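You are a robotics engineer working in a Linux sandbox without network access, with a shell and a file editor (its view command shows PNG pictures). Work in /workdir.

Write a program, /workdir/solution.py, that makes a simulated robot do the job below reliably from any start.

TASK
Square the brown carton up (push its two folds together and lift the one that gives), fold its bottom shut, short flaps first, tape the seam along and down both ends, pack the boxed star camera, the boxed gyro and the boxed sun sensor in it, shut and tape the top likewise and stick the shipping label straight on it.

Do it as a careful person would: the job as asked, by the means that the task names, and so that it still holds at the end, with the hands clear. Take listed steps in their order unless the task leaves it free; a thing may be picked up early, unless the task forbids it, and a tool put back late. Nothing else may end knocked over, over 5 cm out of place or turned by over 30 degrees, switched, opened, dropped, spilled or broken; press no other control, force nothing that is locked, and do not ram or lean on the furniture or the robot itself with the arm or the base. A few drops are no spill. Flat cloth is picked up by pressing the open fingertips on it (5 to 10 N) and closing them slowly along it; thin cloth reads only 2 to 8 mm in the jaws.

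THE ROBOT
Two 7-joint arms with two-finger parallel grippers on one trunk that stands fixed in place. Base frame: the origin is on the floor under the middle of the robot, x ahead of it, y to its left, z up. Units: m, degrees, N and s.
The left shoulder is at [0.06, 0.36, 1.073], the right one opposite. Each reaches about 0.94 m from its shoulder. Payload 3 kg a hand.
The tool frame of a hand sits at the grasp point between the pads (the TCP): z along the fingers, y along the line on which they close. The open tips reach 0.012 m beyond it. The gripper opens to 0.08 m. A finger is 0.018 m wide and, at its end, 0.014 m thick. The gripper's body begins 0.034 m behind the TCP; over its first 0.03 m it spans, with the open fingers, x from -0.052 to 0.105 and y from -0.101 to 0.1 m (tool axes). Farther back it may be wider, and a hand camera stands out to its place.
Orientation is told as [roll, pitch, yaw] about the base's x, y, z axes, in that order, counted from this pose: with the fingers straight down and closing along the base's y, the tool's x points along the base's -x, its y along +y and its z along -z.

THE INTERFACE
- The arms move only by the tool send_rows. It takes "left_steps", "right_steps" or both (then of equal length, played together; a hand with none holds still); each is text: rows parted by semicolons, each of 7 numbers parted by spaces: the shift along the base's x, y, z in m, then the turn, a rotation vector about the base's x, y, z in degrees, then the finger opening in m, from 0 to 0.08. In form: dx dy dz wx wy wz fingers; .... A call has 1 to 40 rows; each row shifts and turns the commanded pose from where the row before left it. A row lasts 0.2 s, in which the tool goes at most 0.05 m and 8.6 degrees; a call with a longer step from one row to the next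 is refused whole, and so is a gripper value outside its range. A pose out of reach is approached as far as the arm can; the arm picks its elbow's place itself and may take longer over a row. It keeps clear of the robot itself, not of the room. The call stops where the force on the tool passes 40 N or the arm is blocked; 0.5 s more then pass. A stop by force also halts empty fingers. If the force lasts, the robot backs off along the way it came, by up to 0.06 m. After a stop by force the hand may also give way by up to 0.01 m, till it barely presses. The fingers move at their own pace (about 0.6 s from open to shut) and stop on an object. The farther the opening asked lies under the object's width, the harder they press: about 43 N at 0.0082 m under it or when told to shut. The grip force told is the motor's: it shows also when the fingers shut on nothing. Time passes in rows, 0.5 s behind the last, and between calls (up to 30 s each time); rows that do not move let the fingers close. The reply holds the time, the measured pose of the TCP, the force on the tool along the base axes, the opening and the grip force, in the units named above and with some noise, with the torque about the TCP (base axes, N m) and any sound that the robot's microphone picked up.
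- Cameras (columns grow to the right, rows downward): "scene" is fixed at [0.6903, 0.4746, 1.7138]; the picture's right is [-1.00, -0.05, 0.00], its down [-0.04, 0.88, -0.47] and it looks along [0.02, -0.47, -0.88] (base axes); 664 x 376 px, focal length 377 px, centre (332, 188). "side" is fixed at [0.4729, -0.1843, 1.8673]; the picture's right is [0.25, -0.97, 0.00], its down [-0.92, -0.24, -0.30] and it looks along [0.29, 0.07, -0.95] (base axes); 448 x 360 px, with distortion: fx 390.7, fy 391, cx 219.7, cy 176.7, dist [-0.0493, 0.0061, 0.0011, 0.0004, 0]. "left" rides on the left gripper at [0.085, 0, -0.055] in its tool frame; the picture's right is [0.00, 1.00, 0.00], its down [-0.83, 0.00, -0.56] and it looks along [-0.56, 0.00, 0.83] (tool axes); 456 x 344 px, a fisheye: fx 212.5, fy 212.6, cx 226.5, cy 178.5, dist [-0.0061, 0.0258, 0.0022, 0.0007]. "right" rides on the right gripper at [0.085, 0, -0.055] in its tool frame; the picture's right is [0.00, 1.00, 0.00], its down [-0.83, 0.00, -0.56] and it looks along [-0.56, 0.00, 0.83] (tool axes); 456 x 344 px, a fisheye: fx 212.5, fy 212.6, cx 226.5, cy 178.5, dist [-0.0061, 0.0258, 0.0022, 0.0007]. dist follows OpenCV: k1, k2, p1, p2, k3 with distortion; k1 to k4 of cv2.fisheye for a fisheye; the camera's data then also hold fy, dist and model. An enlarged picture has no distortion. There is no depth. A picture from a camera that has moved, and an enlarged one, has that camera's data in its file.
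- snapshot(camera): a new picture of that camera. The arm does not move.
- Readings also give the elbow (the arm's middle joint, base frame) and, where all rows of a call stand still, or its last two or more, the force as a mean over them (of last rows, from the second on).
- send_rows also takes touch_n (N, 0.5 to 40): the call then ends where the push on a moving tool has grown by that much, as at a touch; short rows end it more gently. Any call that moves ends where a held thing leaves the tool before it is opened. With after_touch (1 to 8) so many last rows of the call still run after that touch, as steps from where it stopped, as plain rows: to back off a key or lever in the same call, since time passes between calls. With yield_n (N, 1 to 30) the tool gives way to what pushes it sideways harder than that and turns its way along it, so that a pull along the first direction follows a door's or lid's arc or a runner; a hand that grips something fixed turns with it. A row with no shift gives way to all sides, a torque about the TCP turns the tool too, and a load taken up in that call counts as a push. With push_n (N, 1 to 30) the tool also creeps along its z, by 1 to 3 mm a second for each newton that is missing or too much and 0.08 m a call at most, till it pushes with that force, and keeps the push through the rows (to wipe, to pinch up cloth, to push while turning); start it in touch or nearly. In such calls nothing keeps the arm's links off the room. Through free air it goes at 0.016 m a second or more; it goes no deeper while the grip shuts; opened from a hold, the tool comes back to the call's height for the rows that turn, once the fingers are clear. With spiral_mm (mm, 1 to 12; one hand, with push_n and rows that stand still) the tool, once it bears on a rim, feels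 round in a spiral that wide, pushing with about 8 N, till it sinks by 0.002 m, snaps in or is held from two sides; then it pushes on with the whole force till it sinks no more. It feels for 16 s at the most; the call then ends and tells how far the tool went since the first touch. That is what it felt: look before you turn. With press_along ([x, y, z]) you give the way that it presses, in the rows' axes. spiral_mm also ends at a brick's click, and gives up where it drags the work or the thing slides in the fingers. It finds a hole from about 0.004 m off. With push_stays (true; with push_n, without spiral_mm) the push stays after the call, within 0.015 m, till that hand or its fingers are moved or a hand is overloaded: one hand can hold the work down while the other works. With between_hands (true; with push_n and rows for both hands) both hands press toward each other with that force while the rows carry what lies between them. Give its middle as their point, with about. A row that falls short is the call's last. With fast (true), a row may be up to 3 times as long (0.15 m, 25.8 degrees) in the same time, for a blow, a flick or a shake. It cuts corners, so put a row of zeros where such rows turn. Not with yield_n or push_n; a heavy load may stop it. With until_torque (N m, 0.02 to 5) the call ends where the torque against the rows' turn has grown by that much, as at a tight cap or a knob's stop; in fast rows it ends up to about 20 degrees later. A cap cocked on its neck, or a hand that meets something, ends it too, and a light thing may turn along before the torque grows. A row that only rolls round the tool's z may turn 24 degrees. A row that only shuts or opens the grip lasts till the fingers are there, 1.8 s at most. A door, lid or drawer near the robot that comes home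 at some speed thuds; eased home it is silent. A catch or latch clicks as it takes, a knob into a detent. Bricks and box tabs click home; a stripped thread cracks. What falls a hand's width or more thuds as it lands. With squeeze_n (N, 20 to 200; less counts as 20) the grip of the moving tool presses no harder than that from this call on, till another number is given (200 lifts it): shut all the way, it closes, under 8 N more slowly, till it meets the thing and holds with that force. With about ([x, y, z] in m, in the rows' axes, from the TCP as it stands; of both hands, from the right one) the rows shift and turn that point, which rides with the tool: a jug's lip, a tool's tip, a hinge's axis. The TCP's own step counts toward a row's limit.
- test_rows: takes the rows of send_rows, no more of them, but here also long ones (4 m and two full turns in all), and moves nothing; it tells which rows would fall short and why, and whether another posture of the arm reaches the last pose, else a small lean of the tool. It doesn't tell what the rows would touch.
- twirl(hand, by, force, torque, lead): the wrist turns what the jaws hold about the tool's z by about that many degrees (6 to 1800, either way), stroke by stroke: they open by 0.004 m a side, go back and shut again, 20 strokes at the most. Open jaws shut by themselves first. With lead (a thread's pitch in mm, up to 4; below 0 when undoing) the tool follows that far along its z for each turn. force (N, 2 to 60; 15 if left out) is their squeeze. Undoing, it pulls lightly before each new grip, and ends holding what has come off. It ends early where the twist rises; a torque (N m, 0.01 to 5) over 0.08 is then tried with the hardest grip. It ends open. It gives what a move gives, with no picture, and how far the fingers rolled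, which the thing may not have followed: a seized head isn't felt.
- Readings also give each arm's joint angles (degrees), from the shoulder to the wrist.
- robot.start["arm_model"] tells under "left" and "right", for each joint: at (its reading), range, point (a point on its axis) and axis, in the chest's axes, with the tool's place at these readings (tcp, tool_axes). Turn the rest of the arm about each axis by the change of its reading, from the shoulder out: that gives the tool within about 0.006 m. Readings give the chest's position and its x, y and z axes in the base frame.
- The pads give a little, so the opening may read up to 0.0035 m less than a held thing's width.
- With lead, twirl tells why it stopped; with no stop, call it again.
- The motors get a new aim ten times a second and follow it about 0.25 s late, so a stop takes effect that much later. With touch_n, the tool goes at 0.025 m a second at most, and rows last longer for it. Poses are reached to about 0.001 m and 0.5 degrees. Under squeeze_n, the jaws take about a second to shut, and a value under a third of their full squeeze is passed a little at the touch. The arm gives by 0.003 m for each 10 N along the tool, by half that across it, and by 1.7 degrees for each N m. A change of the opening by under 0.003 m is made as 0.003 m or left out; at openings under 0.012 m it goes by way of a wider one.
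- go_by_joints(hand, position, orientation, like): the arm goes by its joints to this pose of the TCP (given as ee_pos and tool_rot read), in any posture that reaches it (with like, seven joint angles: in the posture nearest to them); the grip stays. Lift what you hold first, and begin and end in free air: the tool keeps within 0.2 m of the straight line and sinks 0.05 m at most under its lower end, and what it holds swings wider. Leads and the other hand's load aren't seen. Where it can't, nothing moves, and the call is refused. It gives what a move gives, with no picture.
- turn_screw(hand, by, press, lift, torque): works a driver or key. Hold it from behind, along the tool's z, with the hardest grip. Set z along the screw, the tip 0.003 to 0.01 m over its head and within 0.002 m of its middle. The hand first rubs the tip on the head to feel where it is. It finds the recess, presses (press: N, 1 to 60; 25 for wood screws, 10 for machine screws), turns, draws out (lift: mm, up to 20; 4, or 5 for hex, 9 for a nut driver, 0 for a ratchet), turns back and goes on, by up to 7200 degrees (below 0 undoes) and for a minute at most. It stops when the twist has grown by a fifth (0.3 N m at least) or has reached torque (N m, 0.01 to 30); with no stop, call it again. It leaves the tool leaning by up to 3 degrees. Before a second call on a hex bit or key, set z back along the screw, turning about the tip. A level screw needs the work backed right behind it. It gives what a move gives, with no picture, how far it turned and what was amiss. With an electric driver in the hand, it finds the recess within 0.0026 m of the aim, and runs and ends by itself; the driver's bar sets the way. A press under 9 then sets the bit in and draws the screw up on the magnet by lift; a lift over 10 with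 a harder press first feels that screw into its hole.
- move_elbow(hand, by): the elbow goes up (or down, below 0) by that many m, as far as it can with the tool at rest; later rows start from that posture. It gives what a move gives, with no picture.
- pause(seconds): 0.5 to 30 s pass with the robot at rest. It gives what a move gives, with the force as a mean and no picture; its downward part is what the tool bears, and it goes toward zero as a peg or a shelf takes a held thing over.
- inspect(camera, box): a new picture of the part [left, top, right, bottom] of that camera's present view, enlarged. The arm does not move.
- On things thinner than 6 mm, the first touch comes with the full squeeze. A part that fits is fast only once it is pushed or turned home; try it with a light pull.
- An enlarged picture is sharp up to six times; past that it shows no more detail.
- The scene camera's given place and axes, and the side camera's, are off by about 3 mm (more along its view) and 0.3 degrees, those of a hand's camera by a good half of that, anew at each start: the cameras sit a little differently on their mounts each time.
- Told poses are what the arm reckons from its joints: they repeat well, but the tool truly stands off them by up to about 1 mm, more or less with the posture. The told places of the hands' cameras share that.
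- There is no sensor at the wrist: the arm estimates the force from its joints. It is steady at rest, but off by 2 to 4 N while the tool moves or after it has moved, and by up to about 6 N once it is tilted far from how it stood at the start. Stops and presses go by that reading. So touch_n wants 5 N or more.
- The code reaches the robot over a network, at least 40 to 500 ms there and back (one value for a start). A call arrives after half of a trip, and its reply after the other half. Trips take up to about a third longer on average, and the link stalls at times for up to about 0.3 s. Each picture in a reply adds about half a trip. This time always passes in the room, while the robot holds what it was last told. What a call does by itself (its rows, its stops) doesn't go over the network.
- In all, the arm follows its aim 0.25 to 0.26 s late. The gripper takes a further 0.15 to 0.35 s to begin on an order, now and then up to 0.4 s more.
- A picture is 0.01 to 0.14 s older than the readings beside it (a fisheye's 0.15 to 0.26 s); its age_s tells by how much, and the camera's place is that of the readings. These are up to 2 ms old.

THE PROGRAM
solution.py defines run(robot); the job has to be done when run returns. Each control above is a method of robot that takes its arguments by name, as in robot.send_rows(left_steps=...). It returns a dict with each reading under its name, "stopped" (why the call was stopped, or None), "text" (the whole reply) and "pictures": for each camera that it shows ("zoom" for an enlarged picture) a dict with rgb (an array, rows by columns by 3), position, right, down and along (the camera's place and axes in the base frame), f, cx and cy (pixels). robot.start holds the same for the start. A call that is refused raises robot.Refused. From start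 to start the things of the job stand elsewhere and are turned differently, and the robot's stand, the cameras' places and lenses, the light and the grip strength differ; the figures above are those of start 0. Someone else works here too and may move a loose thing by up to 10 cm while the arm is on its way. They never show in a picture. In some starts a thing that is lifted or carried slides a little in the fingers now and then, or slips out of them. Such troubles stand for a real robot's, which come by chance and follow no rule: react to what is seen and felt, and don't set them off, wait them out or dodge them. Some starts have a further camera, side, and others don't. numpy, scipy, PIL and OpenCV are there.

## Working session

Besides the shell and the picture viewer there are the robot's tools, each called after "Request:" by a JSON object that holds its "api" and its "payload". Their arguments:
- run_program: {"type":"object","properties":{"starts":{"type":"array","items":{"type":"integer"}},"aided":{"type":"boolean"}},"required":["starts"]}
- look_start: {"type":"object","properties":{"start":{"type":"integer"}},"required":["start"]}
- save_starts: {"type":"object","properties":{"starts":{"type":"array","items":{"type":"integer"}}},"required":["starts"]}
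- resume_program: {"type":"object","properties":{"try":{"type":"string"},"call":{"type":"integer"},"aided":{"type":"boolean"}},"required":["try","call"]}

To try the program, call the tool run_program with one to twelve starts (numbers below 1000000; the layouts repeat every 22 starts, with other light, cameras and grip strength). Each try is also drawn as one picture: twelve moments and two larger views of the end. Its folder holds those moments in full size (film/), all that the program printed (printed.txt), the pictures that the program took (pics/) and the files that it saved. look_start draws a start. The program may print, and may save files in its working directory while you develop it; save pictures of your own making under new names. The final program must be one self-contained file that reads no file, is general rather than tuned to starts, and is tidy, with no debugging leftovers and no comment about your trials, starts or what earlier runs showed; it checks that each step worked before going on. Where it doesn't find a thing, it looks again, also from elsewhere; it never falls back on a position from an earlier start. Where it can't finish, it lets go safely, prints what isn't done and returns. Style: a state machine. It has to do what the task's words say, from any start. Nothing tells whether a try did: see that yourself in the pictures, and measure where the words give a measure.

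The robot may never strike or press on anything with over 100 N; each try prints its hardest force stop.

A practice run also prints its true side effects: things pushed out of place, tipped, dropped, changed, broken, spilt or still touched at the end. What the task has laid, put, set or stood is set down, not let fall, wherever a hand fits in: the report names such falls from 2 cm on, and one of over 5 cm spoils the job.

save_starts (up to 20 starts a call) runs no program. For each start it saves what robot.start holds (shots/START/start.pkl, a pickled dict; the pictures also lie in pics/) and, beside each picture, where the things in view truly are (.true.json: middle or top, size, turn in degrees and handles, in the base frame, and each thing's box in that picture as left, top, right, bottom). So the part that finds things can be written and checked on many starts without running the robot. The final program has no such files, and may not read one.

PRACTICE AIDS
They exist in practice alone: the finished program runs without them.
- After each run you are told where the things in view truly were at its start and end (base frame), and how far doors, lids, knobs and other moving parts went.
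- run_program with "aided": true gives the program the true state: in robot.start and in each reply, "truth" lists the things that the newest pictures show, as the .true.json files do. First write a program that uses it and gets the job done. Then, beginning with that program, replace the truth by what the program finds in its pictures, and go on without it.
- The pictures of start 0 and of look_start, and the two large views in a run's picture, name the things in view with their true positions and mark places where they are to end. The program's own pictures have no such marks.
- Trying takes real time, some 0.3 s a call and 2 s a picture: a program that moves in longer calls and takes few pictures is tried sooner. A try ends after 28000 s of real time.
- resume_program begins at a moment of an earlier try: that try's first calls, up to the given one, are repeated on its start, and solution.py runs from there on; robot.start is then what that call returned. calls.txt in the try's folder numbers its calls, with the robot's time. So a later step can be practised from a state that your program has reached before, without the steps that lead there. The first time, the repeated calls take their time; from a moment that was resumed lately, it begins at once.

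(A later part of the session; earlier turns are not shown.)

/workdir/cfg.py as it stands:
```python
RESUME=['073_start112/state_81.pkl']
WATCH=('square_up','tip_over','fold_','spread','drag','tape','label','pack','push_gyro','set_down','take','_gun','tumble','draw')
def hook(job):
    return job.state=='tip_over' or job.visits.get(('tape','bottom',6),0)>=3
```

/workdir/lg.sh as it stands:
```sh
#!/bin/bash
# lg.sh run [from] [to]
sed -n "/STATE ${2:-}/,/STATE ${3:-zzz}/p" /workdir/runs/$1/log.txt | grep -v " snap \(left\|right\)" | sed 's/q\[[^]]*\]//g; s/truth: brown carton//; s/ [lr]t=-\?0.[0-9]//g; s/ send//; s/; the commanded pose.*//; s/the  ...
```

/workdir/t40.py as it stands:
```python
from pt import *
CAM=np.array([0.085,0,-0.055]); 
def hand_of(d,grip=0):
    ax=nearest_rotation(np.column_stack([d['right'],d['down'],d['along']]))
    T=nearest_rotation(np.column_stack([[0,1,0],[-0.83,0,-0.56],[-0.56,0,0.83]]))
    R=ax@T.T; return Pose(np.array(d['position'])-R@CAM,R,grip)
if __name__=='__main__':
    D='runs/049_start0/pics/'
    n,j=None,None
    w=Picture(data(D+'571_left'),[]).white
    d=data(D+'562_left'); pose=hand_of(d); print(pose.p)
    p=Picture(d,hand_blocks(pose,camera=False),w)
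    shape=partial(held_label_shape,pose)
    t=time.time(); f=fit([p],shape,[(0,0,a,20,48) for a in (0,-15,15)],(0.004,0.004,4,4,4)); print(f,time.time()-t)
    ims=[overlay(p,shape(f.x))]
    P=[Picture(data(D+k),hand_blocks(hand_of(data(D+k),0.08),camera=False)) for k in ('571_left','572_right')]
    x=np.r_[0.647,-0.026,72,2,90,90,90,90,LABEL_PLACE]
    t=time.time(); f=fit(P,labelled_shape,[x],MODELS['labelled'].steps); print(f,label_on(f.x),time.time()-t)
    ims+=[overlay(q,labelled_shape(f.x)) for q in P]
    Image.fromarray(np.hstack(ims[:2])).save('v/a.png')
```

```bash
cd /workdir; cat src/2_vision.py; cat src/4_body.py
```

```text
# ---------------------------------------------------------------- seeing

def ramp(x, middle, width):
    return np.clip((x - middle) / width + 0.5, 0, 1)


class Picture:
    """One picture of a hand camera, with a map from 0 to 1 for each colour of interest."""

    def __init__(self, data, hidden, white=None):
        self.rgb = cv2.GaussianBlur(np.asarray(data["rgb"], np.float32), (0, 0), 0.6)
        self.eye = np.array(data["position"], float)
        self.axes = nearest_rotation(np.column_stack([data["right"], data["down"], data["along"]]))
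        self.focal, self.centre = vec(data["f"], data.get("fy", data["f"])), vec(data["cx"], data["cy"])
        self.fisheye = data.get("model") == "fisheye"
        self.dist = np.array(data["dist"], float) if data.get("dist") is not None else np.zeros(5)
        self.hidden = hidden
        self.white = self.table_colour() if white is None else white
        self.maps = self.colour_maps()

    def project(self, points):
        """Pixel places of points, with the pixels' middles at whole numbers."""
        x, y, z = np.moveaxis((points - self.eye) @ self.axes, -1, 0)
        k, r = self.dist, np.hypot(x, y) + 1e-12
        if self.fisheye:
            t = np.arctan2(r, z)
            scale = t * (1 + k[0] * t ** 2 + k[1] * t ** 4 + k[2] * t ** 6 + k[3] * t ** 8) / r
        else:
            z = z.clip(1e-3)
            scale = (1 + k[0] * (r / z) ** 2 + k[1] * (r / z) ** 4) / z
        return np.stack([x * scale, y * scale], -1) * self.focal + self.centre - 0.5

    def sample(self, image, points):
        """The image's values at a grid of points, zero outside the picture."""
        uv = self.project(points).astype(np.float32)
        return cv2.remap(image, uv[..., 0], uv[..., 1], cv2.INTER_LINEAR)

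    def table_colour(self):
        colours = self.sample(self.rgb, table_grid(0.55, 0.88, -0.55, 0.55, 0.01)).reshape(-1, 3)
        plain = (colours.max(1) > 60) & (colours.min(1) > 0.7 * colours.max(1))
        return np.median(colours[plain], axis=0)

    def colour_maps(self):
        r, g, b = np.moveaxis((self.rgb + 2) / (self.white + 2), -1, 0)
        greenness, warmth = (2 * g - r - b) / (r + g + b), (r - b) / (r + b)
        lit = (self.rgb.max(2) > 12).astype(np.float32)
        maps = {"red": ramp(-greenness, 0.135, 0.1) * (warmth > 0.08),
                "green": ramp(greenness, 0.11, 0.08) * (g > r) * (g > b),
                "yellow": ramp(greenness, 0.075, 0.05) * (r >= g) * (warmth > 0.12),
                "blue": ramp(-warmth, 0.21, 0.1) * (b > g)}
        vivid = cv2.dilate(np.max(list(maps.values()), axis=0).astype(np.float32), np.ones((3, 3)))
        maps["card"] = ramp(warmth, 0.12, 0.08) * (1 - vivid)
        maps["dark"] = ramp(-(r + g + b) / 3, -0.62, 0.2) * ramp(-warmth, -0.03, 0.06) * (1 - vivid)
        maps["paper"] = 1 - ramp(warmth, 0.11, 0.08) * (1 - maps["red"])
        maps = {name: (m * lit).astype(np.float32) for name, m in maps.items()}
        for name in ("green", "yellow", "blue"):
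            maps[name] = filled(maps[name])
        maps["vivid"] = np.max([maps[name] for name in ("red", "green", "yellow", "blue")], axis=0)
        maps["lit"] = cv2.erode(lit, np.ones((5, 5)))
        maps["tapelike"] = np.dstack([warmth / 0.03, -greenness / 0.015]).astype(np.float32)
        return maps

    def spots(self, colour, height, least_area, most_area=1.0, hidden=()):
        """Places of the colour's patches over the table, taken to lie at this height, the largest first."""
        step = 0.004
        grid = table_grid(0.46, 1.1, -0.72, 0.66, step) + UP * height
        patches = (self.sample(self.maps[colour], grid) > 0.5) & ~hits(self.eye, grid, [*self.hidden, *hidden])
        _, _, stats, middles = cv2.connectedComponentsWithStats(patches.astype(np.uint8))
        areas = stats[1:, cv2.CC_STAT_AREA] * step ** 2
        return [grid[int(middles[1 + i, 1]), int(middles[1 + i, 0]), :2] for i in np.argsort(-areas)
                if least_area <= areas[i] <= most_area]


def table_grid(x0, x1, y0, y1, step):
    x, y = np.meshgrid(np.arange(x0, x1, step), np.arange(y0, y1, step))
    return np.stack([x, y, np.full_like(x, TABLE)], -1)


def filled(colour_map):
    """The map with each patch filled out to its convex outline, so that a box's white sticker counts too."""
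    patches = cv2.morphologyEx((colour_map > 0.5).astype(np.uint8), cv2.MORPH_CLOSE, np.ones((3, 3)))
    inside = np.zeros_like(patches)
    for outline in cv2.findContours(patches, cv2.RETR_EXTERNAL, cv2.CHAIN_APPROX_SIMPLE)[0]:
        cv2.fillConvexPoly(inside, cv2.convexHull(outline), 1)
    return np.maximum(colour_map, cv2.erode(inside, np.ones((3, 3))))


def hits(eye, points, blocks, margin=0.003):
    """Whether the rays from the eye through the points meet any of the blocks."""
    hit = np.zeros(points.shape[:-1], bool)
    rays = (points - eye).astype(np.float32)
    for b in blocks:
        origin, per = (eye - b.centre) @ b.R, 1 / (rays @ b.R.astype(np.float32) + 1e-9)
        middle, span = -origin.astype(np.float32) * per, (b.half + margin).astype(np.float32) * np.abs(per)
        enter, leave = middle - span, middle + span
        enter = np.maximum(np.maximum(enter[..., 0], enter[..., 1]), enter[..., 2])
        hit |= np.minimum(np.minimum(leave[..., 0], leave[..., 1]), leave[..., 2]) > np.maximum(enter, 0)
    return hit


class Solid(list):
    """Parts of a thing that may be seen from any side, and so are painted from the farthest to the nearest."""


class Window:
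    """The part of a picture round a thing, as a pinhole view that scores outlines drawn into it.

    A pixel scores +1 for a colour that it has, -1 for one that it lacks, and 0 where something else is in the way.
    """

    SIZE = 240

    def __init__(self, picture, middle, radius, colours, hidden, decoys):
        distance = np.linalg.norm(middle - picture.eye)
        self.eye, self.axes = picture.eye, axes_from((middle - picture.eye) / distance, picture.axes[:, 1] + 1e-3)
        reach = min(radius / np.sqrt(max(distance ** 2 - radius ** 2, 1e-6)), 1.5)
        self.focal = self.SIZE / 2 / reach
        self.pixel = distance / self.focal
        u, v = np.meshgrid(*[np.arange(self.SIZE) - self.SIZE / 2] * 2)
        points = self.eye + np.stack([u, v, np.full_like(u, self.focal)], -1) @ self.axes.T * self.pixel

        def covered(blocks):
            coarse = hits(self.eye, points[::2, ::2], blocks).astype(np.uint8)
            return cv2.resize(cv2.dilate(coarse, np.ones((2, 2))), u.shape, interpolation=cv2.INTER_NEAREST) > 0

        known = (picture.sample(picture.maps["lit"], points) > 0.9) & ~covered(picture.hidden + hidden)
        vivid, decoy = picture.sample(picture.maps["vivid"], points), covered(decoys)
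        self.scores = {}
        for colour in colours:
            has = picture.sample(picture.maps[colour], points)
            score = (2 * has - 1) * known * (1 - (vivid - has).clip(0))
            score[decoy] = score[decoy].clip(None, 0)
            self.scores[colour] = cv2.GaussianBlur(score.astype(np.float32), (0, 0), 1.0)

    def masks(self, parts):
        """Where each colour shows when the convex parts are painted in their order."""
        if isinstance(parts, Solid):
            parts = sorted(parts, key=lambda part: -np.linalg.norm(part[1].mean(0) - self.eye))
        seen = (np.vstack([points for _, points in parts]) - self.eye) @ self.axes
        uv = (seen[:, :2] / seen[:, 2:].clip(0.01) * self.focal + self.SIZE / 2).clip(-2000, 2000)
        uv, first = np.rint(uv * 16).astype(np.int32), 0
        canvas, numbers = np.zeros((self.SIZE, self.SIZE), np.uint8), {c: i + 1 for i, c in enumerate(self.scores)}
        for colour, points in parts:
            cv2.fillConvexPoly(canvas, cv2.convexHull(uv[first:first + len(points)]), numbers.get(colour, 0), shift=4)
            first += len(points)
        return {colour: canvas == number for colour, number in numbers.items()}

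    def score(self, parts):
        return sum(self.scores[c][mask].sum() for c, mask in self.masks(parts).items()) * self.pixel ** 2

    def agreement(self, parts):
        """Areas that agree with the outline, that disagree in and just round it, and of the whole outline."""
        right = wrong = whole = 0
        for colour, mask in self.masks(parts).items():
            score = self.scores[colour]
            around = (cv2.dilate(mask.astype(np.uint8), np.ones((21, 21))) > 0) & ~mask
            right += score[mask].clip(0).sum()
            wrong += score[around].clip(0).sum() - score[mask].clip(None, 0).sum()
            whole += mask.sum()
        return vec(right, wrong, whole) * self.pixel ** 2


Fit = namedtuple("Fit", "x match seen")


def climb(value, x, steps, halvings):
    """Pattern search for the greatest value near x."""
    x, steps = np.array(x, float), np.array(steps, float)
    best = value(x)
    for _ in range(halvings):
        for _ in range(12):
            before = x
            for move in np.diag(steps)[steps > 0]:
                for trial in (x + move, x - move):
                    if (v := value(trial)) > best:
                        x, best = trial, v
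                        break
            if x is before:
                break
            if (v := value(2 * x - before)) > best:
                x, best = 2 * x - before, v
        steps = steps / 2
    return best, x


def fit(pictures, shape, guesses, steps, hidden=(), decoys=(), stiffness=1):
    """The parameters with which shape(x), a list of coloured convex parts, best explains the pictures.

    The stiffer a parameter, the more evidence it takes to move it from the first guess.
    """
    def windows(xs, margin):
        parts = [part for x in xs for part in shape(x)]
        points = np.vstack([p for _, p in parts])
        middle = (points.min(0) + points.max(0)) / 2
        radius = np.linalg.norm(points - middle, axis=1).max() + margin
        colours = sorted({c for c, _ in parts if c})
        return [Window(p, middle, radius, colours, list(hidden), list(decoys)) for p in pictures]

    def valuer(views, guess):
        expected = np.where(np.greater(stiffness, 1), guesses[0], guess)

        def value(x):
            parts = shape(x)
            return sum(w.score(parts) for w in views) - 3e-6 * (np.abs(x - expected) * stiffness / steps.clip(1e-9)).sum()
        return value

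    guesses, steps = np.array(guesses, float), np.array(steps, float)
    views = windows(guesses, 0.04)
    x = max((climb(valuer(views, g), g, steps, 3) for g in guesses), key=lambda found: found[0])[1]
    views = windows([x], 0.015)
    x = climb(valuer(views, x), x, steps / 4, 5)[1]
    areas = np.array([w.agreement(shape(x)) for w in views])
    right, wrong, _ = areas.sum(0)
    return Fit(x, right / (right + wrong + 1e-9), (areas[:, 0] / (areas[:, 2] + 1e-9)).max())


class Outline:
    """The edge of a held thing's colour as the hand's camera saw it at the grip, to tell how it has slipped since."""

    STEPS = vec(0.004, 0.004, 4)
    STIFFNESS = vec(0.17, 0.17, 0.03)

    def __init__(self, picture, pose, colour, part):
        self.colour = colour
        self.tool = Pose((pose.p - picture.eye) @ picture.axes, picture.axes.T @ pose.R, 0)
        points = skin([part._replace(half=part.half + 0.003)], 0.0015)
        depths = self.depths(picture, self.edges(picture), points)
        on_edge = np.abs(depths) < 0.8
        self.points, self.gripped = (points[on_edge] - pose.p) @ pose.R, depths[on_edge]

    def edges(self, picture):
        """How many pixels deep each pixel lies in the colour, below zero outside it."""
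        inside = (picture.maps[self.colour] > 0.5).astype(np.uint8)
        return cv2.distanceTransform(inside, cv2.DIST_L2, 5) - cv2.distanceTransform(1 - inside, cv2.DIST_L2, 5)

    @staticmethod
    def depths(picture, edges, points):
        lit, depths = (picture.sample(image, points[None])[0] for image in (picture.maps["lit"], edges))
        return np.where((lit > 0.99) & ~hits(picture.eye, points, picture.hidden, 0.002), depths, np.nan)

    def slip(self, picture):
        """The thing's shift along the tool's x and z and its turn between the pads; None if it is not seen there."""
        edges = self.edges(picture)
        pose = Pose(picture.eye + picture.axes @ self.tool.p, picture.axes @ self.tool.R, 0)

        def value(slip):
            held = slipped(pose, slip)
            errors = self.depths(picture, edges, held.p + self.points @ held.R.T) - self.gripped
            return -np.nan_to_num(np.log1p(errors ** 2), nan=1.5).mean() - np.abs(slip / self.STEPS) @ self.STIFFNESS

        guesses = itertools.product((0,), (0, -0.006, 0.006), (0, -6, 6, -15, 15))
        best, slip = max((climb(value, guess, self.STEPS, 6) for guess in guesses), key=lambda found: found[0])
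        return slip if best > -2.4 else None


# ---------------------------------------------------------------- moving

FULL_SQUEEZE = 200


class Knock(Trouble):
    """An arm has run into something, which is not to be repeated often."""


def trouble_from(stop):
    return Knock(stop) if "limit" in stop or "blocked" in stop else Trouble(stop)


def solo(hand, *poses):
    return [{hand: pose} for pose in poses]


def both_shifted(step, up=0.0, outward=0.0):
    return {hand: shifted(pose, UP * up + LEFT * SIDE[hand] * outward) for hand, pose in step.items()}


class Body:
    """The robot. A step of a move gives a pose for one hand or for both."""

    ROW_TIME = 0.2
    SAFE_HEIGHT = 1.07

    def __init__(self, robot):
        self.robot, self.readings = robot, dict(robot.start)
        self.arms = {hand: Arm(robot.start, hand) for hand in HANDS}
        self.aim = {hand: gripping(self.pose(hand), OPEN) for hand in HANDS}
        self.load = {hand: np.empty((0, 3)) for hand in HANDS}
        self.white, self.heard, self.squeeze = {}, "", FULL_SQUEEZE

    def pose(self, hand):
        turn = Rotation.from_euler("xyz", self.readings[hand + "_tool_rot"], degrees=True).as_matrix()
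        return Pose(vec(*self.readings[hand + "_ee_pos"]), turn @ FINGERS_DOWN, self.readings[hand + "_grip_width"])

    def joints(self, hand):
        return vec(*self.readings[hand + "_joint angles"])

    def force(self, hand):
        return vec(*self.readings[hand + "_force"])

    def blocks(self, hand):
        return hand_blocks(self.pose(hand)) + self.arms[hand].link_blocks(self.joints(hand))

    def wait(self, seconds):
        self.readings.update(self.robot.pause(seconds=seconds))

    def look(self, *hands):
        return [self.picture(hand, self.robot.snapshot(camera=hand)["pictures"][hand]) for hand in hands]

    def picture(self, hand, data):
        picture = Picture(data, hand_blocks(self.pose(hand), camera=False) + self.blocks(OTHER[hand]),
                          self.white.get(hand))
        self.white[hand] = picture.white
        return picture

    def move(self, steps, speed=0.24, spin=42, dwell=0, touch=None, squeeze=FULL_SQUEEZE):
        """Go straight from step to step. With touch, tell whether a push of that many newtons ended the move."""
        paths = {hand: [self.aim[hand]] for hand in HANDS if any(hand in step for step in steps)}
        for step in steps:
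            ends = {hand: step.get(hand, path[-1]) for hand, path in paths.items()}
            n = max(strides(paths[h][-1], ends[h], speed * self.ROW_TIME, spin * self.ROW_TIME) for h in paths)
            for hand, path in paths.items():
                path += divided(path[-1], ends[hand], n)
        for path in paths.values():
            path += path[-1:] * dwell
        for first in range(0, len(path) - 1, 40):
            if self.send({hand: path[first:first + 41] for hand, path in paths.items()}, touch, squeeze):
                return True
        return False

    def persist(self, steps, **how):
        """A move that must not be left half way: after one knock, it goes on slowly from where the hands are."""
        try:
            self.move(steps, **how)
        except Knock:
            distances = [sum(np.linalg.norm(pose.p - self.aim[hand].p) for hand, pose in step.items()) for step in steps]
            self.move(steps[np.argmin(distances):], speed=0.03)

    def holds(self, hand):
        return len(self.load[hand]) > 0

    def send(self, paths, touch, squeeze):
        def row(hand, a, b):
            return " ".join(f"{v:.5f}" for v in (*(b.p - a.p), *rot_vector(b.R @ a.R.T), 0 if self.holds(hand) else b.grip))

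        rows = {hand + "_steps": "; ".join(map(partial(row, hand), path, path[1:])) for hand, path in paths.items()}
        limits = {"touch_n": touch, "squeeze_n": squeeze if squeeze != self.squeeze else None}
        reply = self.robot.send_rows(**rows, **{name: limit for name, limit in limits.items() if limit})
        self.squeeze = squeeze
        self.readings.update(reply)
        self.heard = " ".join(line for line in reply["text"].splitlines() if line.startswith("heard"))
        self.aim.update({hand: path[-1] for hand, path in paths.items()})
        short = any(np.linalg.norm(self.pose(hand).p - self.aim[hand].p) > 0.025 for hand in paths)
        if not reply["stopped"] and not short:
            return False
        self.aim = {hand: gripping(self.pose(hand), self.aim[hand].grip) for hand in HANDS}
        if touch and "as much as was asked" in (reply["stopped"] or ""):
            return True
        raise trouble_from(reply["stopped"] or "a pose is out of reach")

    def set_grip(self, hand, grip):
        self.move(solo(hand, gripping(self.aim[hand], grip)), dwell=3)

    def let_go(self, hand, opening):
        self.load[hand] = np.empty((0, 3))
        self.set_grip(hand, opening)

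    def back_off(self):
        """Free the hands from whatever they touch and raise them. A hand that holds something goes straight up."""
        for hand in HANDS:
            if not self.holds(hand):
                self.set_grip(hand, min(self.pose(hand).grip + 0.015, OPEN))
        self.move([{hand: shifted(aim, UP * 0.025 - aim.R[:, 2] * (0 if self.holds(hand) else 0.02))
                    for hand, aim in self.aim.items()}], speed=0.05)
        self.move([{hand: self.arms[hand].lifted(aim, self.SAFE_HEIGHT) for hand, aim in self.aim.items()}], speed=0.12)

    def go_by_joints(self, hand, pose, like, splits=3):
        """Go to the pose in a posture like this one; in two legs where the tool would dip or the robot finds no way."""
        arm = self.arms[hand]
        postures = np.linspace(self.joints(hand), like, 13)
        heights = [arm.forward(q)[0][2] for q in postures]
        level = min(heights[0], heights[-1])
        if splits < 2 or min(heights) > level - 0.03:
            try:
                return self.swing_to(hand, pose, like)
            except self.robot.Refused:
                if not splits:
                    raise
        self.go_by_joints(hand, arm.lifted(Pose(*arm.forward(postures[6])[:2], 0), level), postures[6], splits - 1)
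        self.go_by_joints(hand, pose, like, splits - 1)

    def swing_to(self, hand, pose, like):
        angles = Rotation.from_matrix(pose.R @ FINGERS_DOWN).as_euler("xyz", degrees=True)
        reply = self.robot.go_by_joints(hand=hand, position=pose.p.tolist(), orientation=angles.tolist(),
                                        like=[float(a) for a in like])
        self.readings.update(reply)
        arrived = not reply["stopped"] and strides(self.pose(hand), pose, 0.004, 2) == 1
        self.aim[hand] = gripping(pose if arrived else self.pose(hand), self.aim[hand].grip)
        if reply["stopped"]:
            raise trouble_from(reply["stopped"])

    def swept(self, hand, poses):
        return np.vstack([hand_points(poses)] + [pose.p + self.load[hand] @ pose.R.T for pose in poses])

    def route(self, hand, goal, obstacles):
        """Three poses that lead to the goal, as low as is clear of the obstacles."""
        start, arm = self.aim[hand], self.arms[hand]
        needed = min(0.03, clearance(self.swept(hand, [start, goal]), obstacles)) - 0.004
        for height in (0, 0.92, 0.97, 1.02, 1.07, 1.12):
            route = [arm.lifted(start, height), arm.lifted(goal, height), goal]
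            if clearance(self.swept(hand, densely([start, *route])), obstacles) >= needed:
                break
        return route

    def low_route(self, hand, goal, obstacles):
        """Poses that carry a thing to the goal, no higher over the table and the obstacles than it has to be."""
        start, arm = self.aim[hand], self.arms[hand]
        way, overreach = densely([start, goal], 0.035, 12), max(map(arm.overreach, (start, goal)))

        def over(pose, up):
            return arm.drawn_in(shifted(pose, UP * up), overreach)

        def is_clear(pose):
            points = self.swept(hand, [pose])
            return points[:, 2].min() > TABLE + 0.035 and clearance(points, obstacles) > 0.025

        ups = [next((up for up in np.arange(0, 0.3, 0.012) if is_clear(over(pose, up))), 0.3) for pose in way]
        return [over(pose, max(up - 0.03 * max(abs(i - j) - 1, 0) for j, up in enumerate(ups)))
                for i, pose in enumerate(way)] + [goal]

    def travel(self, goals, obstacles, like=None):
        """Bring the hands to their goals through free air, by the joints where rows would end in a poor posture."""
        routes = {}
        for hand, goal in goals.items():
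            arm, plan = self.arms[hand], self.low_route if self.holds(hand) else self.route
            route = plan(hand, goal, obstacles)
            best = arm.posture(goal) if like is None else arm.inverse(goal, like, ease=0)
            if best is None:
                raise Trouble("a pose is out of reach")
            reached = arm.follow(self.joints(hand), route)
            if reached is None or like is not None or arm.strain(reached) > arm.strain(best) + 2:
                self.change_posture(hand, goal, best)
                route = plan(hand, goal, obstacles)
            routes[hand] = route
        self.move([{hand: pose for hand, pose in zip(routes, poses) if pose} for poses in itertools.zip_longest(*routes.values())])
        self.aim.update({hand: gripping(self.pose(hand), goal.grip) for hand, goal in goals.items()})

    def change_posture(self, hand, goal, posture):
        """High above the table, go by the joints to a pose from which rows lead to the goal in this posture."""
        def ways_aloft(pose, q):
            for outward in (0.25, 0.1, -1):
                x, y, z = pose.p
                aloft = Pose(vec(min(x, 0.72), SIDE[hand] * max(SIDE[hand] * y, outward), max(z, self.SAFE_HEIGHT)), *pose[1:])
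                way = [arm.lifted(pose, 0.95), arm.drawn_in(aloft)]
                reached = arm.follow(q, way)
                if reached is not None:
                    return way, reached
            return [arm.lifted(pose, 1.0)], q

        arm = self.arms[hand]
        self.move(solo(hand, *ways_aloft(self.aim[hand], self.joints(hand))[0]))
        way, like = ways_aloft(goal, posture)
        self.go_by_joints(hand, way[-1], like)

    def keep_posture(self, hand, like=None):
        """Where the arm has drifted from its best posture, or from the one asked for, bring it back in place."""
        arm, pose, q = self.arms[hand], self.aim[hand], self.joints(hand)
        best = arm.posture(pose) if like is None else arm.inverse(pose, like, ease=0)
        if best is not None and (arm.strain(q) > arm.strain(best) + 1.5 if like is None else np.abs(q - best).max() > 20):
            self.go_by_joints(hand, pose, best)
```

```bash
cd /workdir; cat lp.py; cat tail.py; ls runs/073_start115 | head -30; W=200 ./lg.sh 073_start115 | tail -40
```

```text
from t40 import *
import re,glob,os
def snaps(run):
    """call number -> picture path (no extension)"""
    if not os.path.exists(f'runs/{run}/log.txt'):
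        s=[int(l.split()[0]) for l in open(f'runs/{run}/calls.txt') if 'snapshot' in l]
        return dict(zip(s,[f[:-4] for f in sorted(glob.glob(f'runs/{run}/pics/*.png'),key=lambda f:int(f.split('/')[-1].split('_')[0])) if '/000_' not in f]))
    log=open(f'runs/{run}/log.txt').read().split('\n')
    s=[int(re.findall(r'\[(\d+) ',l)[0]) for l in log if ' snap ' in l and l.lstrip().startswith('[')]
    pics=[f[:-4] for f in sorted(glob.glob(f'runs/{run}/pics/*.png'),key=lambda f:int(f.split('/')[-1].split('_')[0])) if '/000_' not in f]
    return dict(zip(s,pics[-len(s):]))
def pic(run,n,grip=0.08):
    S=snaps(run); hand=S[n].split('_')[-1]
    first=[f for f in S.values() if f.endswith(hand)][0]
    w=Picture(data(first),[]).white
    d=data(S[n]); return Picture(d,hand_blocks(hand_of(d,grip),camera=False),w)
def mp(p,*names,k=1):
    return cv2.resize((np.dstack([p.maps[n] for n in names]+[p.maps['red']*0]*(3-len(names)))*255).clip(0,255).astype(np.uint8),None,fx=k,fy=k)


# ================================================================ development tail (not in the final program)
import sys, os, pickle, time, traceback
np.set_printoptions(precision=4, suppress=True, linewidth=220, legacy='1.25')
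exec(open('/workdir/cfg.py').read())
SHOW = []
class Tap:
    def __init__(s, robot): s._r = robot; s.start = robot.start; s.Refused = robot.Refused; s.n = 0; s.t = robot.start.get('t', 0); s.truth = {}; s.note(robot.start)
    def note(s, r):
        if r.get('truth'): s.truth = {t['name']: t for t in r['truth']}
    def __getattr__(s, name):
        fn = getattr(s._r, name)
        def call(**k):
            fr = sys._getframe(1)
            while fr.f_back and not isinstance(fr.f_locals.get('self'), Job): fr = fr.f_back
            try: r = fn(**k)
            except Exception as e:
                print(f'  REFUSED {name}: {str(e)[:300]}'); raise
            s.n += 1; s.t = r.get('t', s.t); s.note(r)
            line = f'  [{s.n} {s.t:.0f}s] {fr.f_code.co_name}:{fr.f_lineno} {name[:4]}'
            if 'left_ee_pos' in r:
                for h in HANDS:
                    if h + '_steps' in k or k.get('hand') == h:
                        line += f" | {h[0].upper()} {np.array(r[h+'_ee_pos'])} F{np.round(r[h+'_force']).astype(int)} g{r[h+'_grip_width']}/{r[h+'_gripper_force']:.0f} q{np.round(r[h+'_joint angles']).astype(int)}"
                ex = [l for l in r['text'].split('\n') if l and not l.startswith(('t:', 'left_', 'right_', 'chest', 'left joints allow', 'right joints allow', 'stops so far'))]
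                if ex: line += '\n      TEXT ' + ' / '.join(ex)[:400]
                if any(w in fr.f_code.co_name for w in WATCH): line += '\n      ' + s.brief()
                if fr.f_code.co_name == 'tape' and 'top' in fr.f_locals:
                    P = Pose(vec(*r['right_ee_pos']), Rotation.from_euler('xyz', r['right_tool_rot'], degrees=True).as_matrix() @ FINGERS_DOWN, 0)
                    line += ' roller ' + str(((P.p + P.R @ GUN_ROLLER - fr.f_locals['top']) @ fr.f_locals['M']).round(4))
            else: line += ' ' + str(k.get('camera'))
            print(' '.join(line.split(' ')).replace('   ', ' ').replace('  ', ' '), flush=True)
            return r
        return call
    def brief(s, keys=None):
        out = []
        for n, t in s.truth.items():
            if keys and not any(k in n for k in keys): continue
            if 'now' in t:
                if 'back wall' in n or 'right wall' in n: continue
                w = n.split()[2:]; out.append(f"{w[0][0]}{w[1][0]}={t['now']}" if n.startswith('brown') else f"{n}={t['now']}")
            elif keys or n == 'brown carton' or any(k in n for k in SHOW): out.append(f"{n.replace('boxed ', '')} {t.get('centre', t.get('top'))} y{t.get('yaw')} t{t.get('tilt')}")
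        return 'truth: ' + ' '.join(out)
_find, _fit = find, fit
def fit(*a, **k):
    f = _fit(*a, **k); FITS.append(f); return f
FITS = []
def find(name, *a, **k):
    del FITS[:]; x = _find(name, *a, **k)
    key = {'tape gun': ('gun',), 'label feeder': ('label',), 'leaflet': ('leaflet',)}.get(name, (name,) if name in BOXES else ('brown',))
    print(f'    find {name}: {x} fits', [(round(f.match, 2), round(f.seen, 2)) + (() if x is not None else (f.x.round(3).tolist(),)) for f in FITS], TAP.brief(key)); return x
_ff = find_fallen
def find_fallen(name, *a, **k):
    del FITS[:]; x = _ff(name, *a, **k)
    best = sorted(FITS, key=lambda f: -f.match * f.seen)[:4]
    print(f'    find_fallen {name}: {x} fits', [(round(f.match, 2), round(f.seen, 2), f.x.round(3).tolist()) for f in best], TAP.brief(('gun',) if 'gun' in name else (name,))); return x
_slip = Job.gun_slip
def slip(self):
    x = None
    try: x = _slip(self)
    finally: print('    slip', self.grasp.name, x, TAP.brief((self.grasp.name,)))
    return x
Job.gun_slip = slip
_ls = Job.label_slip
def label_slip(self):
    del FITS[:]; x = _ls(self); print('    slip label', x, FITS, TAP.brief(('shipping',))); return x
Job.label_slip = label_slip
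_shares = taped_shares
def taped_shares(*a):
    s = _shares(*a); print('    shares', np.round(s, 2)); return s
def run(robot):
    global TAP
    so = sys.stdout; sys.stdout = open('log.txt', 'w'); w0 = time.time(); summary = []
    try:
        TAP = Tap(robot)
        if 'arm_model' not in robot.start or robot.start.get('t', 0) > 1:
            n, job = min((pickle.load(open('/workdir/runs/' + r, 'rb')) for r in RESUME), key=lambda nj: abs(nj[1].body.readings['t'] - robot.start['t'])); job.body.robot = TAP; TAP.n = n
            for k, v in Job(type('R', (), {'start': pickle.load(open('/workdir/shots/0/start.pkl', 'rb'))})).__dict__.items(): job.__dict__.setdefault(k, v)
        else: job = Job(TAP)
        while job.state != 'done':
            job.body.robot = None; pickle.dump((TAP.n, job), open(f'state_{TAP.n}.pkl', 'wb')); job.body.robot = TAP
            state = job.state; print(f'STATE {state} call {TAP.n} t={TAP.t:.0f} wall={time.time()-w0:.0f}', flush=True)
            SHOW[:] = sorted(job.fallen) or (["gun"] if state == "tape" else ['shipping'] if 'label' in state else job.to_do[:1] if state == 'pack' else ['gyro'] if 'gyro' in state else [])
            if hook(job): break
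            job.step()
        if job.form == 'labelled': print('LABEL', job.carton, TAP.brief(('shipping', 'inside')))
        so.write(f'last state {state} t={TAP.t:.0f}\n')
    except Exception:
        traceback.print_exc(file=sys.stdout); so.write(traceback.format_exc()[-500:])
    finally:
        sys.stdout.close(); sys.stdout = so
        so.write(''.join(l for l in open('log.txt') if not l.startswith((' ', 'STATE', 'Trace')))[:500])
calls.txt
devjob_copy.txt
film
film.png
log.txt
pics
printed.txt
solution.py
state_0.pkl
state_127.pkl
state_133.pkl
state_141.pkl
state_148.pkl
state_151.pkl
state_158.pkl
state_16.pkl
state_161.pkl
state_169.pkl
state_179.pkl
state_194.pkl
state_204.pkl
state_222.pkl
state_231.pkl
state_246.pkl
state_256.pkl
state_267.pkl
state_287.pkl
state_29.pkl
state_298.pkl
state_3.pkl
 GRIPF 0.0 0.0
 [450 914s] free_hands:2071 paus
 [451 916s] free_hands:2076 | L [0.67 0.2707 1.1008] F[0 2 0] g0.0797/0 
 [452 917s] free_hands:2076 | R [ 0.6702 -0.2195 1.0997] F[2 0 1] g0.08/0 
 [453 919s] free_hands:2076 | L [0.6698 0.271 1.1467] F[ 1 2 -2] g0.0797/0 | R [ 0.6696 -0.2197 1.1447] F[1 1 0] g0.08/0 
 [454 920s] free_hands:2076 | L [0.6698 0.2709 1.1464] F[ 1 2 -2] g0.0797/0 | R [ 0.6697 -0.2196 1.1444] F[1 1 0] g0.08/0 
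 [455 923s] look_from:1411 | L [0.5269 0.2195 1.1399] F[ 1 0 -2] g0.0797/0 | R [ 0.5261 -0.2088 1.1389] F[0 0 0] g0.08/0 
 find top: [ 0.6121 0.0045 -1.25 0.5312 6.5 2.1875 -29.75 -35.1875] fits [(0.93, 0.85)] [0.536, 0.001, 0.792] y88.0 t90 brown carton inside [0.612, -0.002, 0.748] y88.0 tNone rt=1.2 ft=-34.2 lw=87.5 b
 [458 928s] look_from:1411 | L [0.6701 0.2699 1.1005] F[ 0 2 -1] g0.0797/0 | R [ 0.6701 -0.2194 1.1011] F[0 0 1] g0.08/0 
 find_fallen tape gun: [ 0.7996 -0.374 -3.9915 0. ] fits [(0.84, 0.6, [0.8, -0.374, -3.991, 0.0]), (0.84, 0.6, [0.801, -0.375, -2.658, 0.0]), (0.54, 0.54, [0.862, -0.396, 119.389, 0.0]), (0.43, 0.45, 
 find_fallen star camera: [ 0.6929 -0.4019 54.375 2. 0.74 ] fits [(0.96, 0.57, [0.693, -0.402, 54.375, 2.0, 0.74]), (0.91, 0.53, [0.719, -0.415, 54.375, 0.0, 0.74]), (0.87, 0.52, [0.717, -0.411, 56.25
STATE set_right call 460 t=928 wall=1416
 GRIPF 0.1 0.0
 [461 933s] travel:1407 | L [0.55 0.4197 1.0994] F[ 0 2 -1] g0.0797/0 
 [462 936s] look_from:1411 | R [ 0.6203 -0.5231 0.9778] F[0 2 1] g0.08/0 
 [464 940s] look_from:1411 | R [ 0.6547 -0.3787 0.9797] F[0 0 1] g0.08/0 
 find_fallen star camera: [ 0.7128 -0.3811 33.75 2. 0.74 ] fits [(0.75, 0.39, [0.713, -0.381, 33.75, 2.0, 0.74]), (0.74, 0.39, [0.713, -0.382, 32.812, 2.0, 0.74]), (0.7, 0.31, [0.758, -0.347, 7.266, 1
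 [466 943s] travel:1407 | L [0.5498 0.4197 1.0995] F[ 0 2 -1] g0.0797/0 
 [467 948s] travel:1407 | R [ 0.7208 -0.394 0.9183] F[1 1 3] g0.074/0 
 find star camera: None fits [(0.68, 0.37, [0.72, -0.381, 54.609, 2.0, 0.74])] truth: star camera [0.705, -0.388, 0.807] y-126.0 t0
 [469 953s] look_from:1411 | L [0.6703 0.2694 1.0995] F[ 0 2 -1] g0.0797/0 | R [ 0.6702 -0.2198 1.1009] F[0 1 0] g0.08/0 
 find_fallen star camera: [ 0.6934 -0.4021 55.3125 2. 0.74 ] fits [(0.96, 0.56, [0.693, -0.402, 55.312, 2.0, 0.74]), (0.91, 0.52, [0.719, -0.416, 54.375, 0.0, 0.74]), (0.87, 0.52, [0.715, -0.409, 56.0
 [472 956s] travel:1407 | L [0.5495 0.42 1.0998] F[ 1 2 -1] g0.0797/0 
 [473 961s] travel:1407 | R [ 0.7062 -0.4103 0.919 ] F[2 2 1] g0.074/0 
 find star camera: [ 0.7209 -0.3796 57.1875 2. 0.74 ] fits [(0.9, 0.5)] truth: star camera [0.705, -0.388, 0.807] y-126.0 t0
 [475 963s] travel:1407 | L [0.5493 0.4197 1.0997] F[ 1 2 -1] g0.0797/0 
 [476 965s] travel:1407 | R [ 0.6984 -0.4099 1.0704] F[2 1 0] g0.074/0 
 [477 971s] travel:1407 go_b | R [ 0.7088 -0.3713 1.07 ] F[-1 2 0] g0.074/0 
 [478 973s] travel:1407 | R [ 0.7082 -0.3707 0.9184] F[-1 1 1] g0.074/0 
 find star camera: [ 0.6881 -0.3971 51.5625 2. 0.74 ] fits [(0.94, 0.51)] truth: star camera [0.705, -0.388, 0.807] y-126.0 t0
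set_right: the star camera keeps moving
STATE recover call 479 t=973 wall=1478
 GRIPF 0.0 0.0
 [480 975s] free_hands:2071 paus
 [481 976s] free_hands:2076 | L [0.5493 0.4199 1.0997] F[1 2 0] g0.0797/0 
 [482 978s] free_hands:2076 | R [ 0.7082 -0.3707 0.9186] F[-1 1 1] g0.08/0 
 [483 980s] free_hands:2076 | L [0.5495 0.4201 1.1447] F[1 2 0] g0.0797/0 | R [ 0.6988 -0.3644 0.9604] F[0 1 0] g0.08/0 
 [484 982s] free_hands:2076 | L [0.5496 0.4201 1.1446] F[ 1 2 -1] g0.0797/0 | R [ 0.699 -0.3649 1.0698] F[ 0 1 -1] g0.08/0 
 [485 983s] travel:1407 | L [0.5494 0.4201 1.1446] F[ 1 2 -1] g0.0797/0 | R [ 0.6989 -0.3648 1.0699] F[-1 1 0] g0.08/0 
Not done: star camera, top, label
```

```bash
cd /workdir; cat src/5_paths.py | sed -n 1,301p
```

```text
# ---------------------------------------------------------------- how the hands work the carton

WORK_X = 0.66
PACKING_PLACE = vec(0.625, 0, 0)
TAPE_X, TAPE_TURN = 0.643, 72
SHUT = 0.0075
FLOOR = TABLE + 0.005
LABEL_PLACE = vec(-0.03, 0.01, 0)
GUN_GRIP = vec(-0.037, -0.0165, 0.029)
HANDLE_END, GUN_NOSE, GUN_CORNER = vec(-0.132, -0.0165, 0.029), vec(0.15, -0.0165, 0), vec(0.148, -0.056, 0)
GUN_ROLLER = vec(-0.1795, -0.0335, 0)
GUN_POSTURE, TAPE_POSTURE = vec(-22, 45, 32, 82, -27, 63, 15), vec(-50, 55, 63, 95, 61, 47, 66)
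PINCH_SWING, PINCH_TO_CREASE = 32, 0.024
PINCH_POSTURE = vec(-20, 50, 30, 100, -125, 50, 20)

Packing = namedtuple("Packing", "long_grip lean overhang across floor")
PACKING = {"gyro": Packing(False, 28, 0.025, 0.012, 0.0), "sun sensor": Packing(True, 28, 0.0, -0.037, 0.0),
           "star camera": Packing(False, 12, 0.008, 0.02, BOXES["gyro"].size[2])}


def touching(point, normal, R, grip, finger=0):
    """Pose in which the fingertips, or only the one on the given side, touch a face at this point."""
    tip = point + normal * (0.009 * abs(normal @ R[:, 0]) + 0.007 * abs(finger * normal @ R[:, 1]))
    return Pose(tip - R @ vec(0, finger * (grip / 2 + 0.007), 0.012), R, grip)


def back_at(point, R, grip, depth=0.012):
    """Pose with the fingers' side that faces away from the camera at the point."""
    return Pose(point - R @ vec(-0.009, 0, depth), R, grip)


Squaring = namedtuple("Squaring", "opening roll left_tilt right_tilt squeeze lift slid")
SLIDING = [Squaring(2, 0, -22, 22, -0.008, 0, 0), Squaring(2, 0, -22, 22, 0.002, 0, 0), Squaring(2, 0, -22, 22, 0.002, 0, 1),
           Squaring(2, 0, -22, 22, -0.004, 0, 1), Squaring(2, 0, 10, 10, -0.004, 0, 1), Squaring(2, 0, 10, 10, 0.01, 0, 1)]
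OPENING = [Squaring(*stage, 1) for stage in (
    (2, 0, 10, 10, 0.01, 0), (10, 0, 10, 10, 0.01, 0), (30, 0, 10, 15, 0.005, 0), (55, 2, 14, 20, 0.002, 0),
    (90, 15, 28, 20, 0, 0.005), (115, 32, 33, 13, 0, 0.01), (134, 48, 36, 3, 0, 0.01))]
EASING = OPENING[-1:] + [Squaring(*stage, 1) for stage in (
    (115, 30, 35, 13, 0, 0.003), (100, 14, 36, 20, 0, 0), (90, 8, 33, 20, 0, 0), (85, 8, 30, 20, -0.02, 0))]


def squaring_step(x, work_y, stage):
    """The hands on the two folds of the carton that lay at x: it slides, opens, and rolls over its right edge."""
    origin, M = placed(x[:3] + (vec(WORK_X, work_y, 0) - x[:3]) * stage.slid)
    left = M[:, 1]
    edge = origin + left * (0.1 * sin(stage.roll) ** 2 - HALF_LENGTH) + UP * (CARD + stage.lift)
    low = edge + 2 * HALF_LENGTH * (left * cos(stage.roll) + UP * sin(stage.roll))
    rise = stage.opening - stage.roll
    high = edge + 2 * HALF_WIDTH * (UP * sin(rise) - left * cos(rise)) + UP * CARD
    push = unit(high - low) * stage.squeeze
    return {"left": back_at(low + push, leaning(left, -stage.left_tilt), 0.04),
            "right": back_at(high - push, leaning(-left, stage.right_tilt), 0.04, 0.004)}


def squaring_steps(x, work_y, stages, parts=4):
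    return [squaring_step(x, work_y, Squaring(*between))
            for a, b in zip(stages, stages[1:]) for between in np.linspace(a, b, parts + 1)[1:]]


Tipping = namedtuple("Tipping", "half start end turn roll height")


def tipping(form, x, work_y):
    """How both hands, pressing on two walls, turn the carton that is in this form a quarter away from the robot."""
    if form == "lying":
        ring = tube_ring(x)
        return Tipping(HALF_LENGTH + CARD, ring.mean(0), vec(WORK_X, work_y, TABLE + 0.1255), x[2], 35, TABLE + 0.16)
    if form == "bottom":
        return Tipping(HALF_WIDTH + CARD, placed(x, TABLE + 0.126)[0], vec(WORK_X + 0.01, work_y, TABLE + 0.1135),
                       x[2] - 90, 30, TABLE + 0.185)
    origin, M = placed(x, TABLE + 0.1135)
    return Tipping(HALF_WIDTH + CARD, origin - M[:, 0] * 0.025, vec(WORK_X + 0.01, work_y, TABLE + 0.079), x[2], 35,
                   TABLE + 0.175)


def tipping_step(tip, share, gap, height=None, lift=0.0):
    middle = tip.start + (tip.end - tip.start) * share
    middle[2] = (height or middle[2]) + lift
    M = rot_z(tip.turn * (1 - share)) @ rot_y(90 * share - tip.roll)
    return {hand: back_at(middle + M[:, 1] * side * (tip.half + gap), M @ leaning(LEFT * side, -45), 0.03)
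            for hand, side in SIDE.items()}


def short_flap_step(rim, M, angle, radius, tilt, gap=0.0):
    """Each hand's inner finger on the outside of a short flap that leans in by the angle."""
    step = {}
    for hand, side in SIDE.items():
        out = M[:, 1] * side
        normal = out * cos(angle) + UP * sin(angle)
        point = rim + out * HALF_LENGTH + (UP * cos(angle) - out * sin(angle)) * radius + normal * (CARD + gap)
        step[hand] = touching(point, normal, axes_from(-UP * cos(tilt) - out * sin(tilt), M[:, 1]), OPEN, -side)
    return step


def long_flap_step(rim, M, angle, radius, tilt, gap=0.0, inside=False):
    """Each hand's fingertips on the outside or the inside of a long flap that leans in by the angle."""
    step = {}
    for hand, side in SIDE.items():
        out = M[:, 0] * side
        normal = (out * cos(angle) + UP * sin(angle)) * (-1 if inside else 1)
        point = rim + UP * 0.004 + out * HALF_WIDTH + (UP * cos(angle) - out * sin(angle)) * radius
        point += normal * (gap if inside else gap + CARD)
        step[hand] = touching(point, normal, leaning(out, -tilt), 0.06 if inside else OPEN)
    return step


def shutting(top, M, angle, press=0.0):
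    """One fingertip on each long flap near the seam's end, following their arcs so as not to shove the carton."""
    radius, seam = 0.05, M[:, 1]
    up = radius * cos(angle) + CARD * (sin(angle) - 1) - press
    opening = 2 * (HALF_WIDTH - radius * sin(angle) + CARD * cos(angle))
    return touching(top + seam * 0.075 + UP * up, UP, leaning(seam, -30), min(opening, OPEN))


def flap_pinch(rim, turn, short, angle, grip, back=0.0):
    """The fingers astride the middle of the short flap on the seam's positive end, or of the negative long flap."""
    out = rot_z(turn) @ (LEFT if short else -AHEAD)
    hinge = rim + (out * HALF_LENGTH if short else out * HALF_WIDTH + UP * 0.004)
    along, normal = UP * cos(angle) - out * sin(angle), out * cos(angle) + UP * sin(angle)
    return Pose(hinge + normal * CARD / 2 + along * (0.065 + back), axes_from(-along, -normal if short else normal), grip)


def gun_grip(x, grip):
    origin, M = placed(x)
    return Pose(origin + M @ GUN_GRIP, leaning(-M[:, 0]), grip)


def tipping_up(x):
    """The poses that tip the gun toward hanging while the table bears its nose: lifted level, it may swing in the jaws."""
    (origin, M), grip = gun_frame(x), gun_grip(x, 0.0)
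    corner = origin + M @ GUN_CORNER
    turns = [M @ rot_y(22 * share) @ rot_x(38 * share) @ M.T for share in (0.25, 0.5, 0.75, 1)]
    return [Pose(corner + turn @ (grip.p - corner), turn @ grip.R, 0.0) for turn in turns]


def taping_pose(top, M, along, up, angle):
    """The gun's roller at this place on the seam's plane, with the gun's nose swung forward by the angle."""
    nose, side = M[:, 1] * sin(angle) - UP * cos(angle), -M[:, 1] * cos(angle) - UP * sin(angle)
    R = np.column_stack([-nose, side, np.cross(-nose, side)])
    return Pose(top + M[:, 1] * along + UP * up - R @ GUN_ROLLER, R, 0.0)


def box_grip(name, x, toward, lean, overhang, grip):
    """The fingers on a box's sides near its top, with its middle behind them by the overhang."""
    return Pose(placed(x, x[4] + box_size(name, x)[2] - 0.006)[0] + toward * overhang, leaning(toward, lean), grip)


class BoxGrip(namedtuple("BoxGrip", "hand turn lean overhang roll")):
    """A way to hold a box: the hand's turn against the box's length, its lean, and its place along the box.

    A hand that is rolled toward one finger reaches farther.
    """

    def width(self, name, x):
        return box_size(name, x)[0 if self.turn % 180 else 1]

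    def pose(self, name, x):
        toward, opening = rot_z(x[2] + self.turn)[:, 0], min(self.width(name, x) + 0.022, OPEN)
        return rolled(box_grip(name, x, toward, self.lean, self.overhang, opening), self.roll)

    def way(self, name, x):
        """The poses on the way down to the box. Where it barely fits, one finger goes first and nudges it."""
        pose = self.pose(name, x)
        if pose.grip - self.width(name, x) > 0.008:
            return [shifted(pose, UP * 0.045), pose]
        across = pose.R[:, 1]
        first = shifted(rolled(pose, 11), UP * 0.018 - across * 0.003)
        return [shifted(first, UP * 0.03 - across * 0.005), shifted(first, across * -0.005), shifted(first, across * 0.005),
                shifted(pose, UP * 0.01 + across * 0.005), shifted(pose, across * 0.0025)]

    def unease(self, name, x):
        return abs(self.lean) / 30 + abs(self.overhang) * 40 + abs(self.roll) / 7 + 3 * (self.width(name, x) > 0.072)


def rolled(pose, angle):
    """The pose tipped so that the finger on the positive side is the higher one."""
    return Pose(pose.p, Rotation.from_rotvec(np.cross(pose.R[:, 1], UP) * angle, degrees=True).as_matrix() @ pose.R, pose.grip)


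def packing_grips(name):
    way = PACKING[name]
    return [BoxGrip(hand, turn + 90 * way.long_grip, way.lean, way.overhang, 0) for hand in HANDS for turn in (0, 180)]


def moving_grips(name, x):
    length, width, _ = box_size(name, x)
    spans = {0: length, 180: length, **({90: width, 270: width} if length < OPEN else {})}
    return [BoxGrip(hand, turn, lean, side * (span / 2 - 0.012), roll) for hand in HANDS for turn, span in spans.items()
            for lean in range(-50, 51, 10) for side in (-1, 0, 1) for roll in ((0,) if turn % 180 or lean else (0, -15, 15))]


def tumbling_grips(name, x):
    """Grips on a top edge of a box that is on its side or end, each with what it becomes once the box is tipped on.

    A box goes from its side to its end, and from its end to lying flat.
    """
    length, width, height = box_size(name, x)
    turns, span = ((0, 180), length) if x[3] == ON_SIDE else ((90, 270), width)
    return {BoxGrip(hand, turn, lean, side * (0.006 - span / 2), 0): BoxGrip(hand, 0, lean - 90 * side, side * (height / 2 - 0.006), 0)
            for hand in HANDS for turn in turns for side, lean in ((1, 55), (-1, -35))}


def gun_top(x):
    """The middle of the roll's upper face, or the highest point of its rim."""
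    origin, M = gun_frame(x)
    return origin + M @ (GUN_HUB + UP * 0.028) + UP * (0.054 if x[3] >= ON_ROLL else 0.028)


def toppled(x):
    """Where a gun that stands on edge will lie once it has fallen on its side plate."""
    origin, M = gun_frame(x)
    return vec(*(x[:2] - M[:2, 2] * 0.075), heading(M[:, 0] - M[:, 2] * M[2, 0]), FLAT)


def handle_end(x, side, lean):
    """The fingers on the end of the gun's handle, with the camera toward its nose if the side is positive."""
    origin, M = gun_frame(x)
    return Pose(origin + M @ HANDLE_END - UP * 0.004, leaning(M[:, 0] * side, lean), 0.05)


def laying_down(x, side):
    """The poses that set a gun that hangs from its handle's end on its nose, and lower it until it lies flat at x."""
    origin, M = gun_frame(x)
    down = [Pose(origin + M @ (GUN_NOSE + AHEAD * slope / 4000 + rot_y(slope) @ (HANDLE_END - GUN_NOSE)),
                 leaning(M[:, 0] * side, side * 0.6 * slope), 0.0) for slope in range(75, -1, -15)]
    above = shifted(down[0], UP * 0.05)
    return [Pose(above.p, leaning(M[:, 0] * side), 0.0), above, *down]


def pinching(tip, ahead, pitch, grip):
    """The fingers one above the other with their tips at this place, in a plane that slopes down ahead by the pitch.

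    They come from the side within that plane, which keeps the wrist bent.
    """
    R = axes_from(ahead * cos(pitch) - UP * sin(pitch), UP) @ rot_y(PINCH_SWING)
    return Pose(tip - R[:, 2] * 0.012, R, grip)


def peeling(feeder, back, up, grip, pitch=36):
    """The fingers at the label's end that stands out from the feeder."""
    middle, M = placed(feeder, FEEDER_TOP)
    return pinching(middle - M[:, 0] * (0.019 + back) + UP * up, M[:, 0], pitch, grip)


def laying(x, slope, pitch, up=0.0, grip=0.0, back=0.0):
    """The hand that holds the label's near end while the rest slopes down to where it will lie at x."""
    middle, M = placed(x, LABEL_HEIGHT + up)
    ahead = M[:, 0]
    crease = middle + (ahead * 1.5 + (UP * sin(slope) - ahead * cos(slope)) * 2) * LABEL_THIRD
    return pinching(crease + (UP * sin(pitch) - ahead * cos(pitch)) * (PINCH_TO_CREASE + back), ahead, pitch, grip)


def held_label_shape(pose, x):
    """The label's two free thirds. x: its slip in the fingers, and how far each third bends up from their plane."""
    held = slipped(pose, x[:3])
    across, up, ahead = (held.R @ rot_y(-PINCH_SWING)).T
    edge = held.p + held.R[:, 2] * 0.012 + ahead * PINCH_TO_CREASE + np.outer((-1, 1), across * LABEL_HALF_WIDTH)
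    parts = []
    for bend in x[3:]:
        before, edge = edge, edge + (ahead * cos(bend) + up * sin(bend)) * LABEL_THIRD
        parts.append(("paper", np.vstack([before, edge])))
    return parts


def pressing(x, along, up, lean=0):
    """Both fingertips over the label that lies at x."""
    middle, M = placed(x, LABEL_HEIGHT + up)
    return touching(middle + M[:, 0] * along, UP, leaning(M[:, 0], lean), 0.03)


def low_points(steps):
    points = hand_points([pose for step in steps for pose in step.values()])
    return points[points[:, 2] < TABLE + 0.11]


def tipping_room(form, x):
    tip = tipping(form, x, x[1])
    return np.vstack([low_points([tipping_step(tip, share, gap) for share in (0, 1) for gap in (0, 0.02)]), turning_room(x)])


def squaring_room(work_y):
    """Points that the hands and the carton pass close over the table while it is squared up at this place."""
    x = vec(WORK_X, work_y, 0, 2)
    return np.vstack([low_points(squaring_steps(x, work_y, SLIDING[2:] + OPENING + EASING, 1)), skin(tube_blocks(x)),
                      tipping_room("lying", x + (0, 0, 0, 80))])


def upending_room(upend_y):
    return tipping_room("on end", vec(WORK_X, upend_y, 0))


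def turning_room(x):
    return np.vstack([placed(x)[0] + CIRCLE * radius + UP * 0.03 for radius in (0.03, 0.06, 0.09, 0.12, 0.145)])


def sliding_room(x, work_y):
    carton = [tube_blocks(x + (vec(WORK_X, work_y, 0, x[3]) - x) * share)[0] for share in (0, 0.5)]
    return np.vstack([low_points(squaring_steps(x, work_y, SLIDING[:3], 3) + [squaring_step(x, work_y, SLIDING[0])]),
                      skin(carton)])
```

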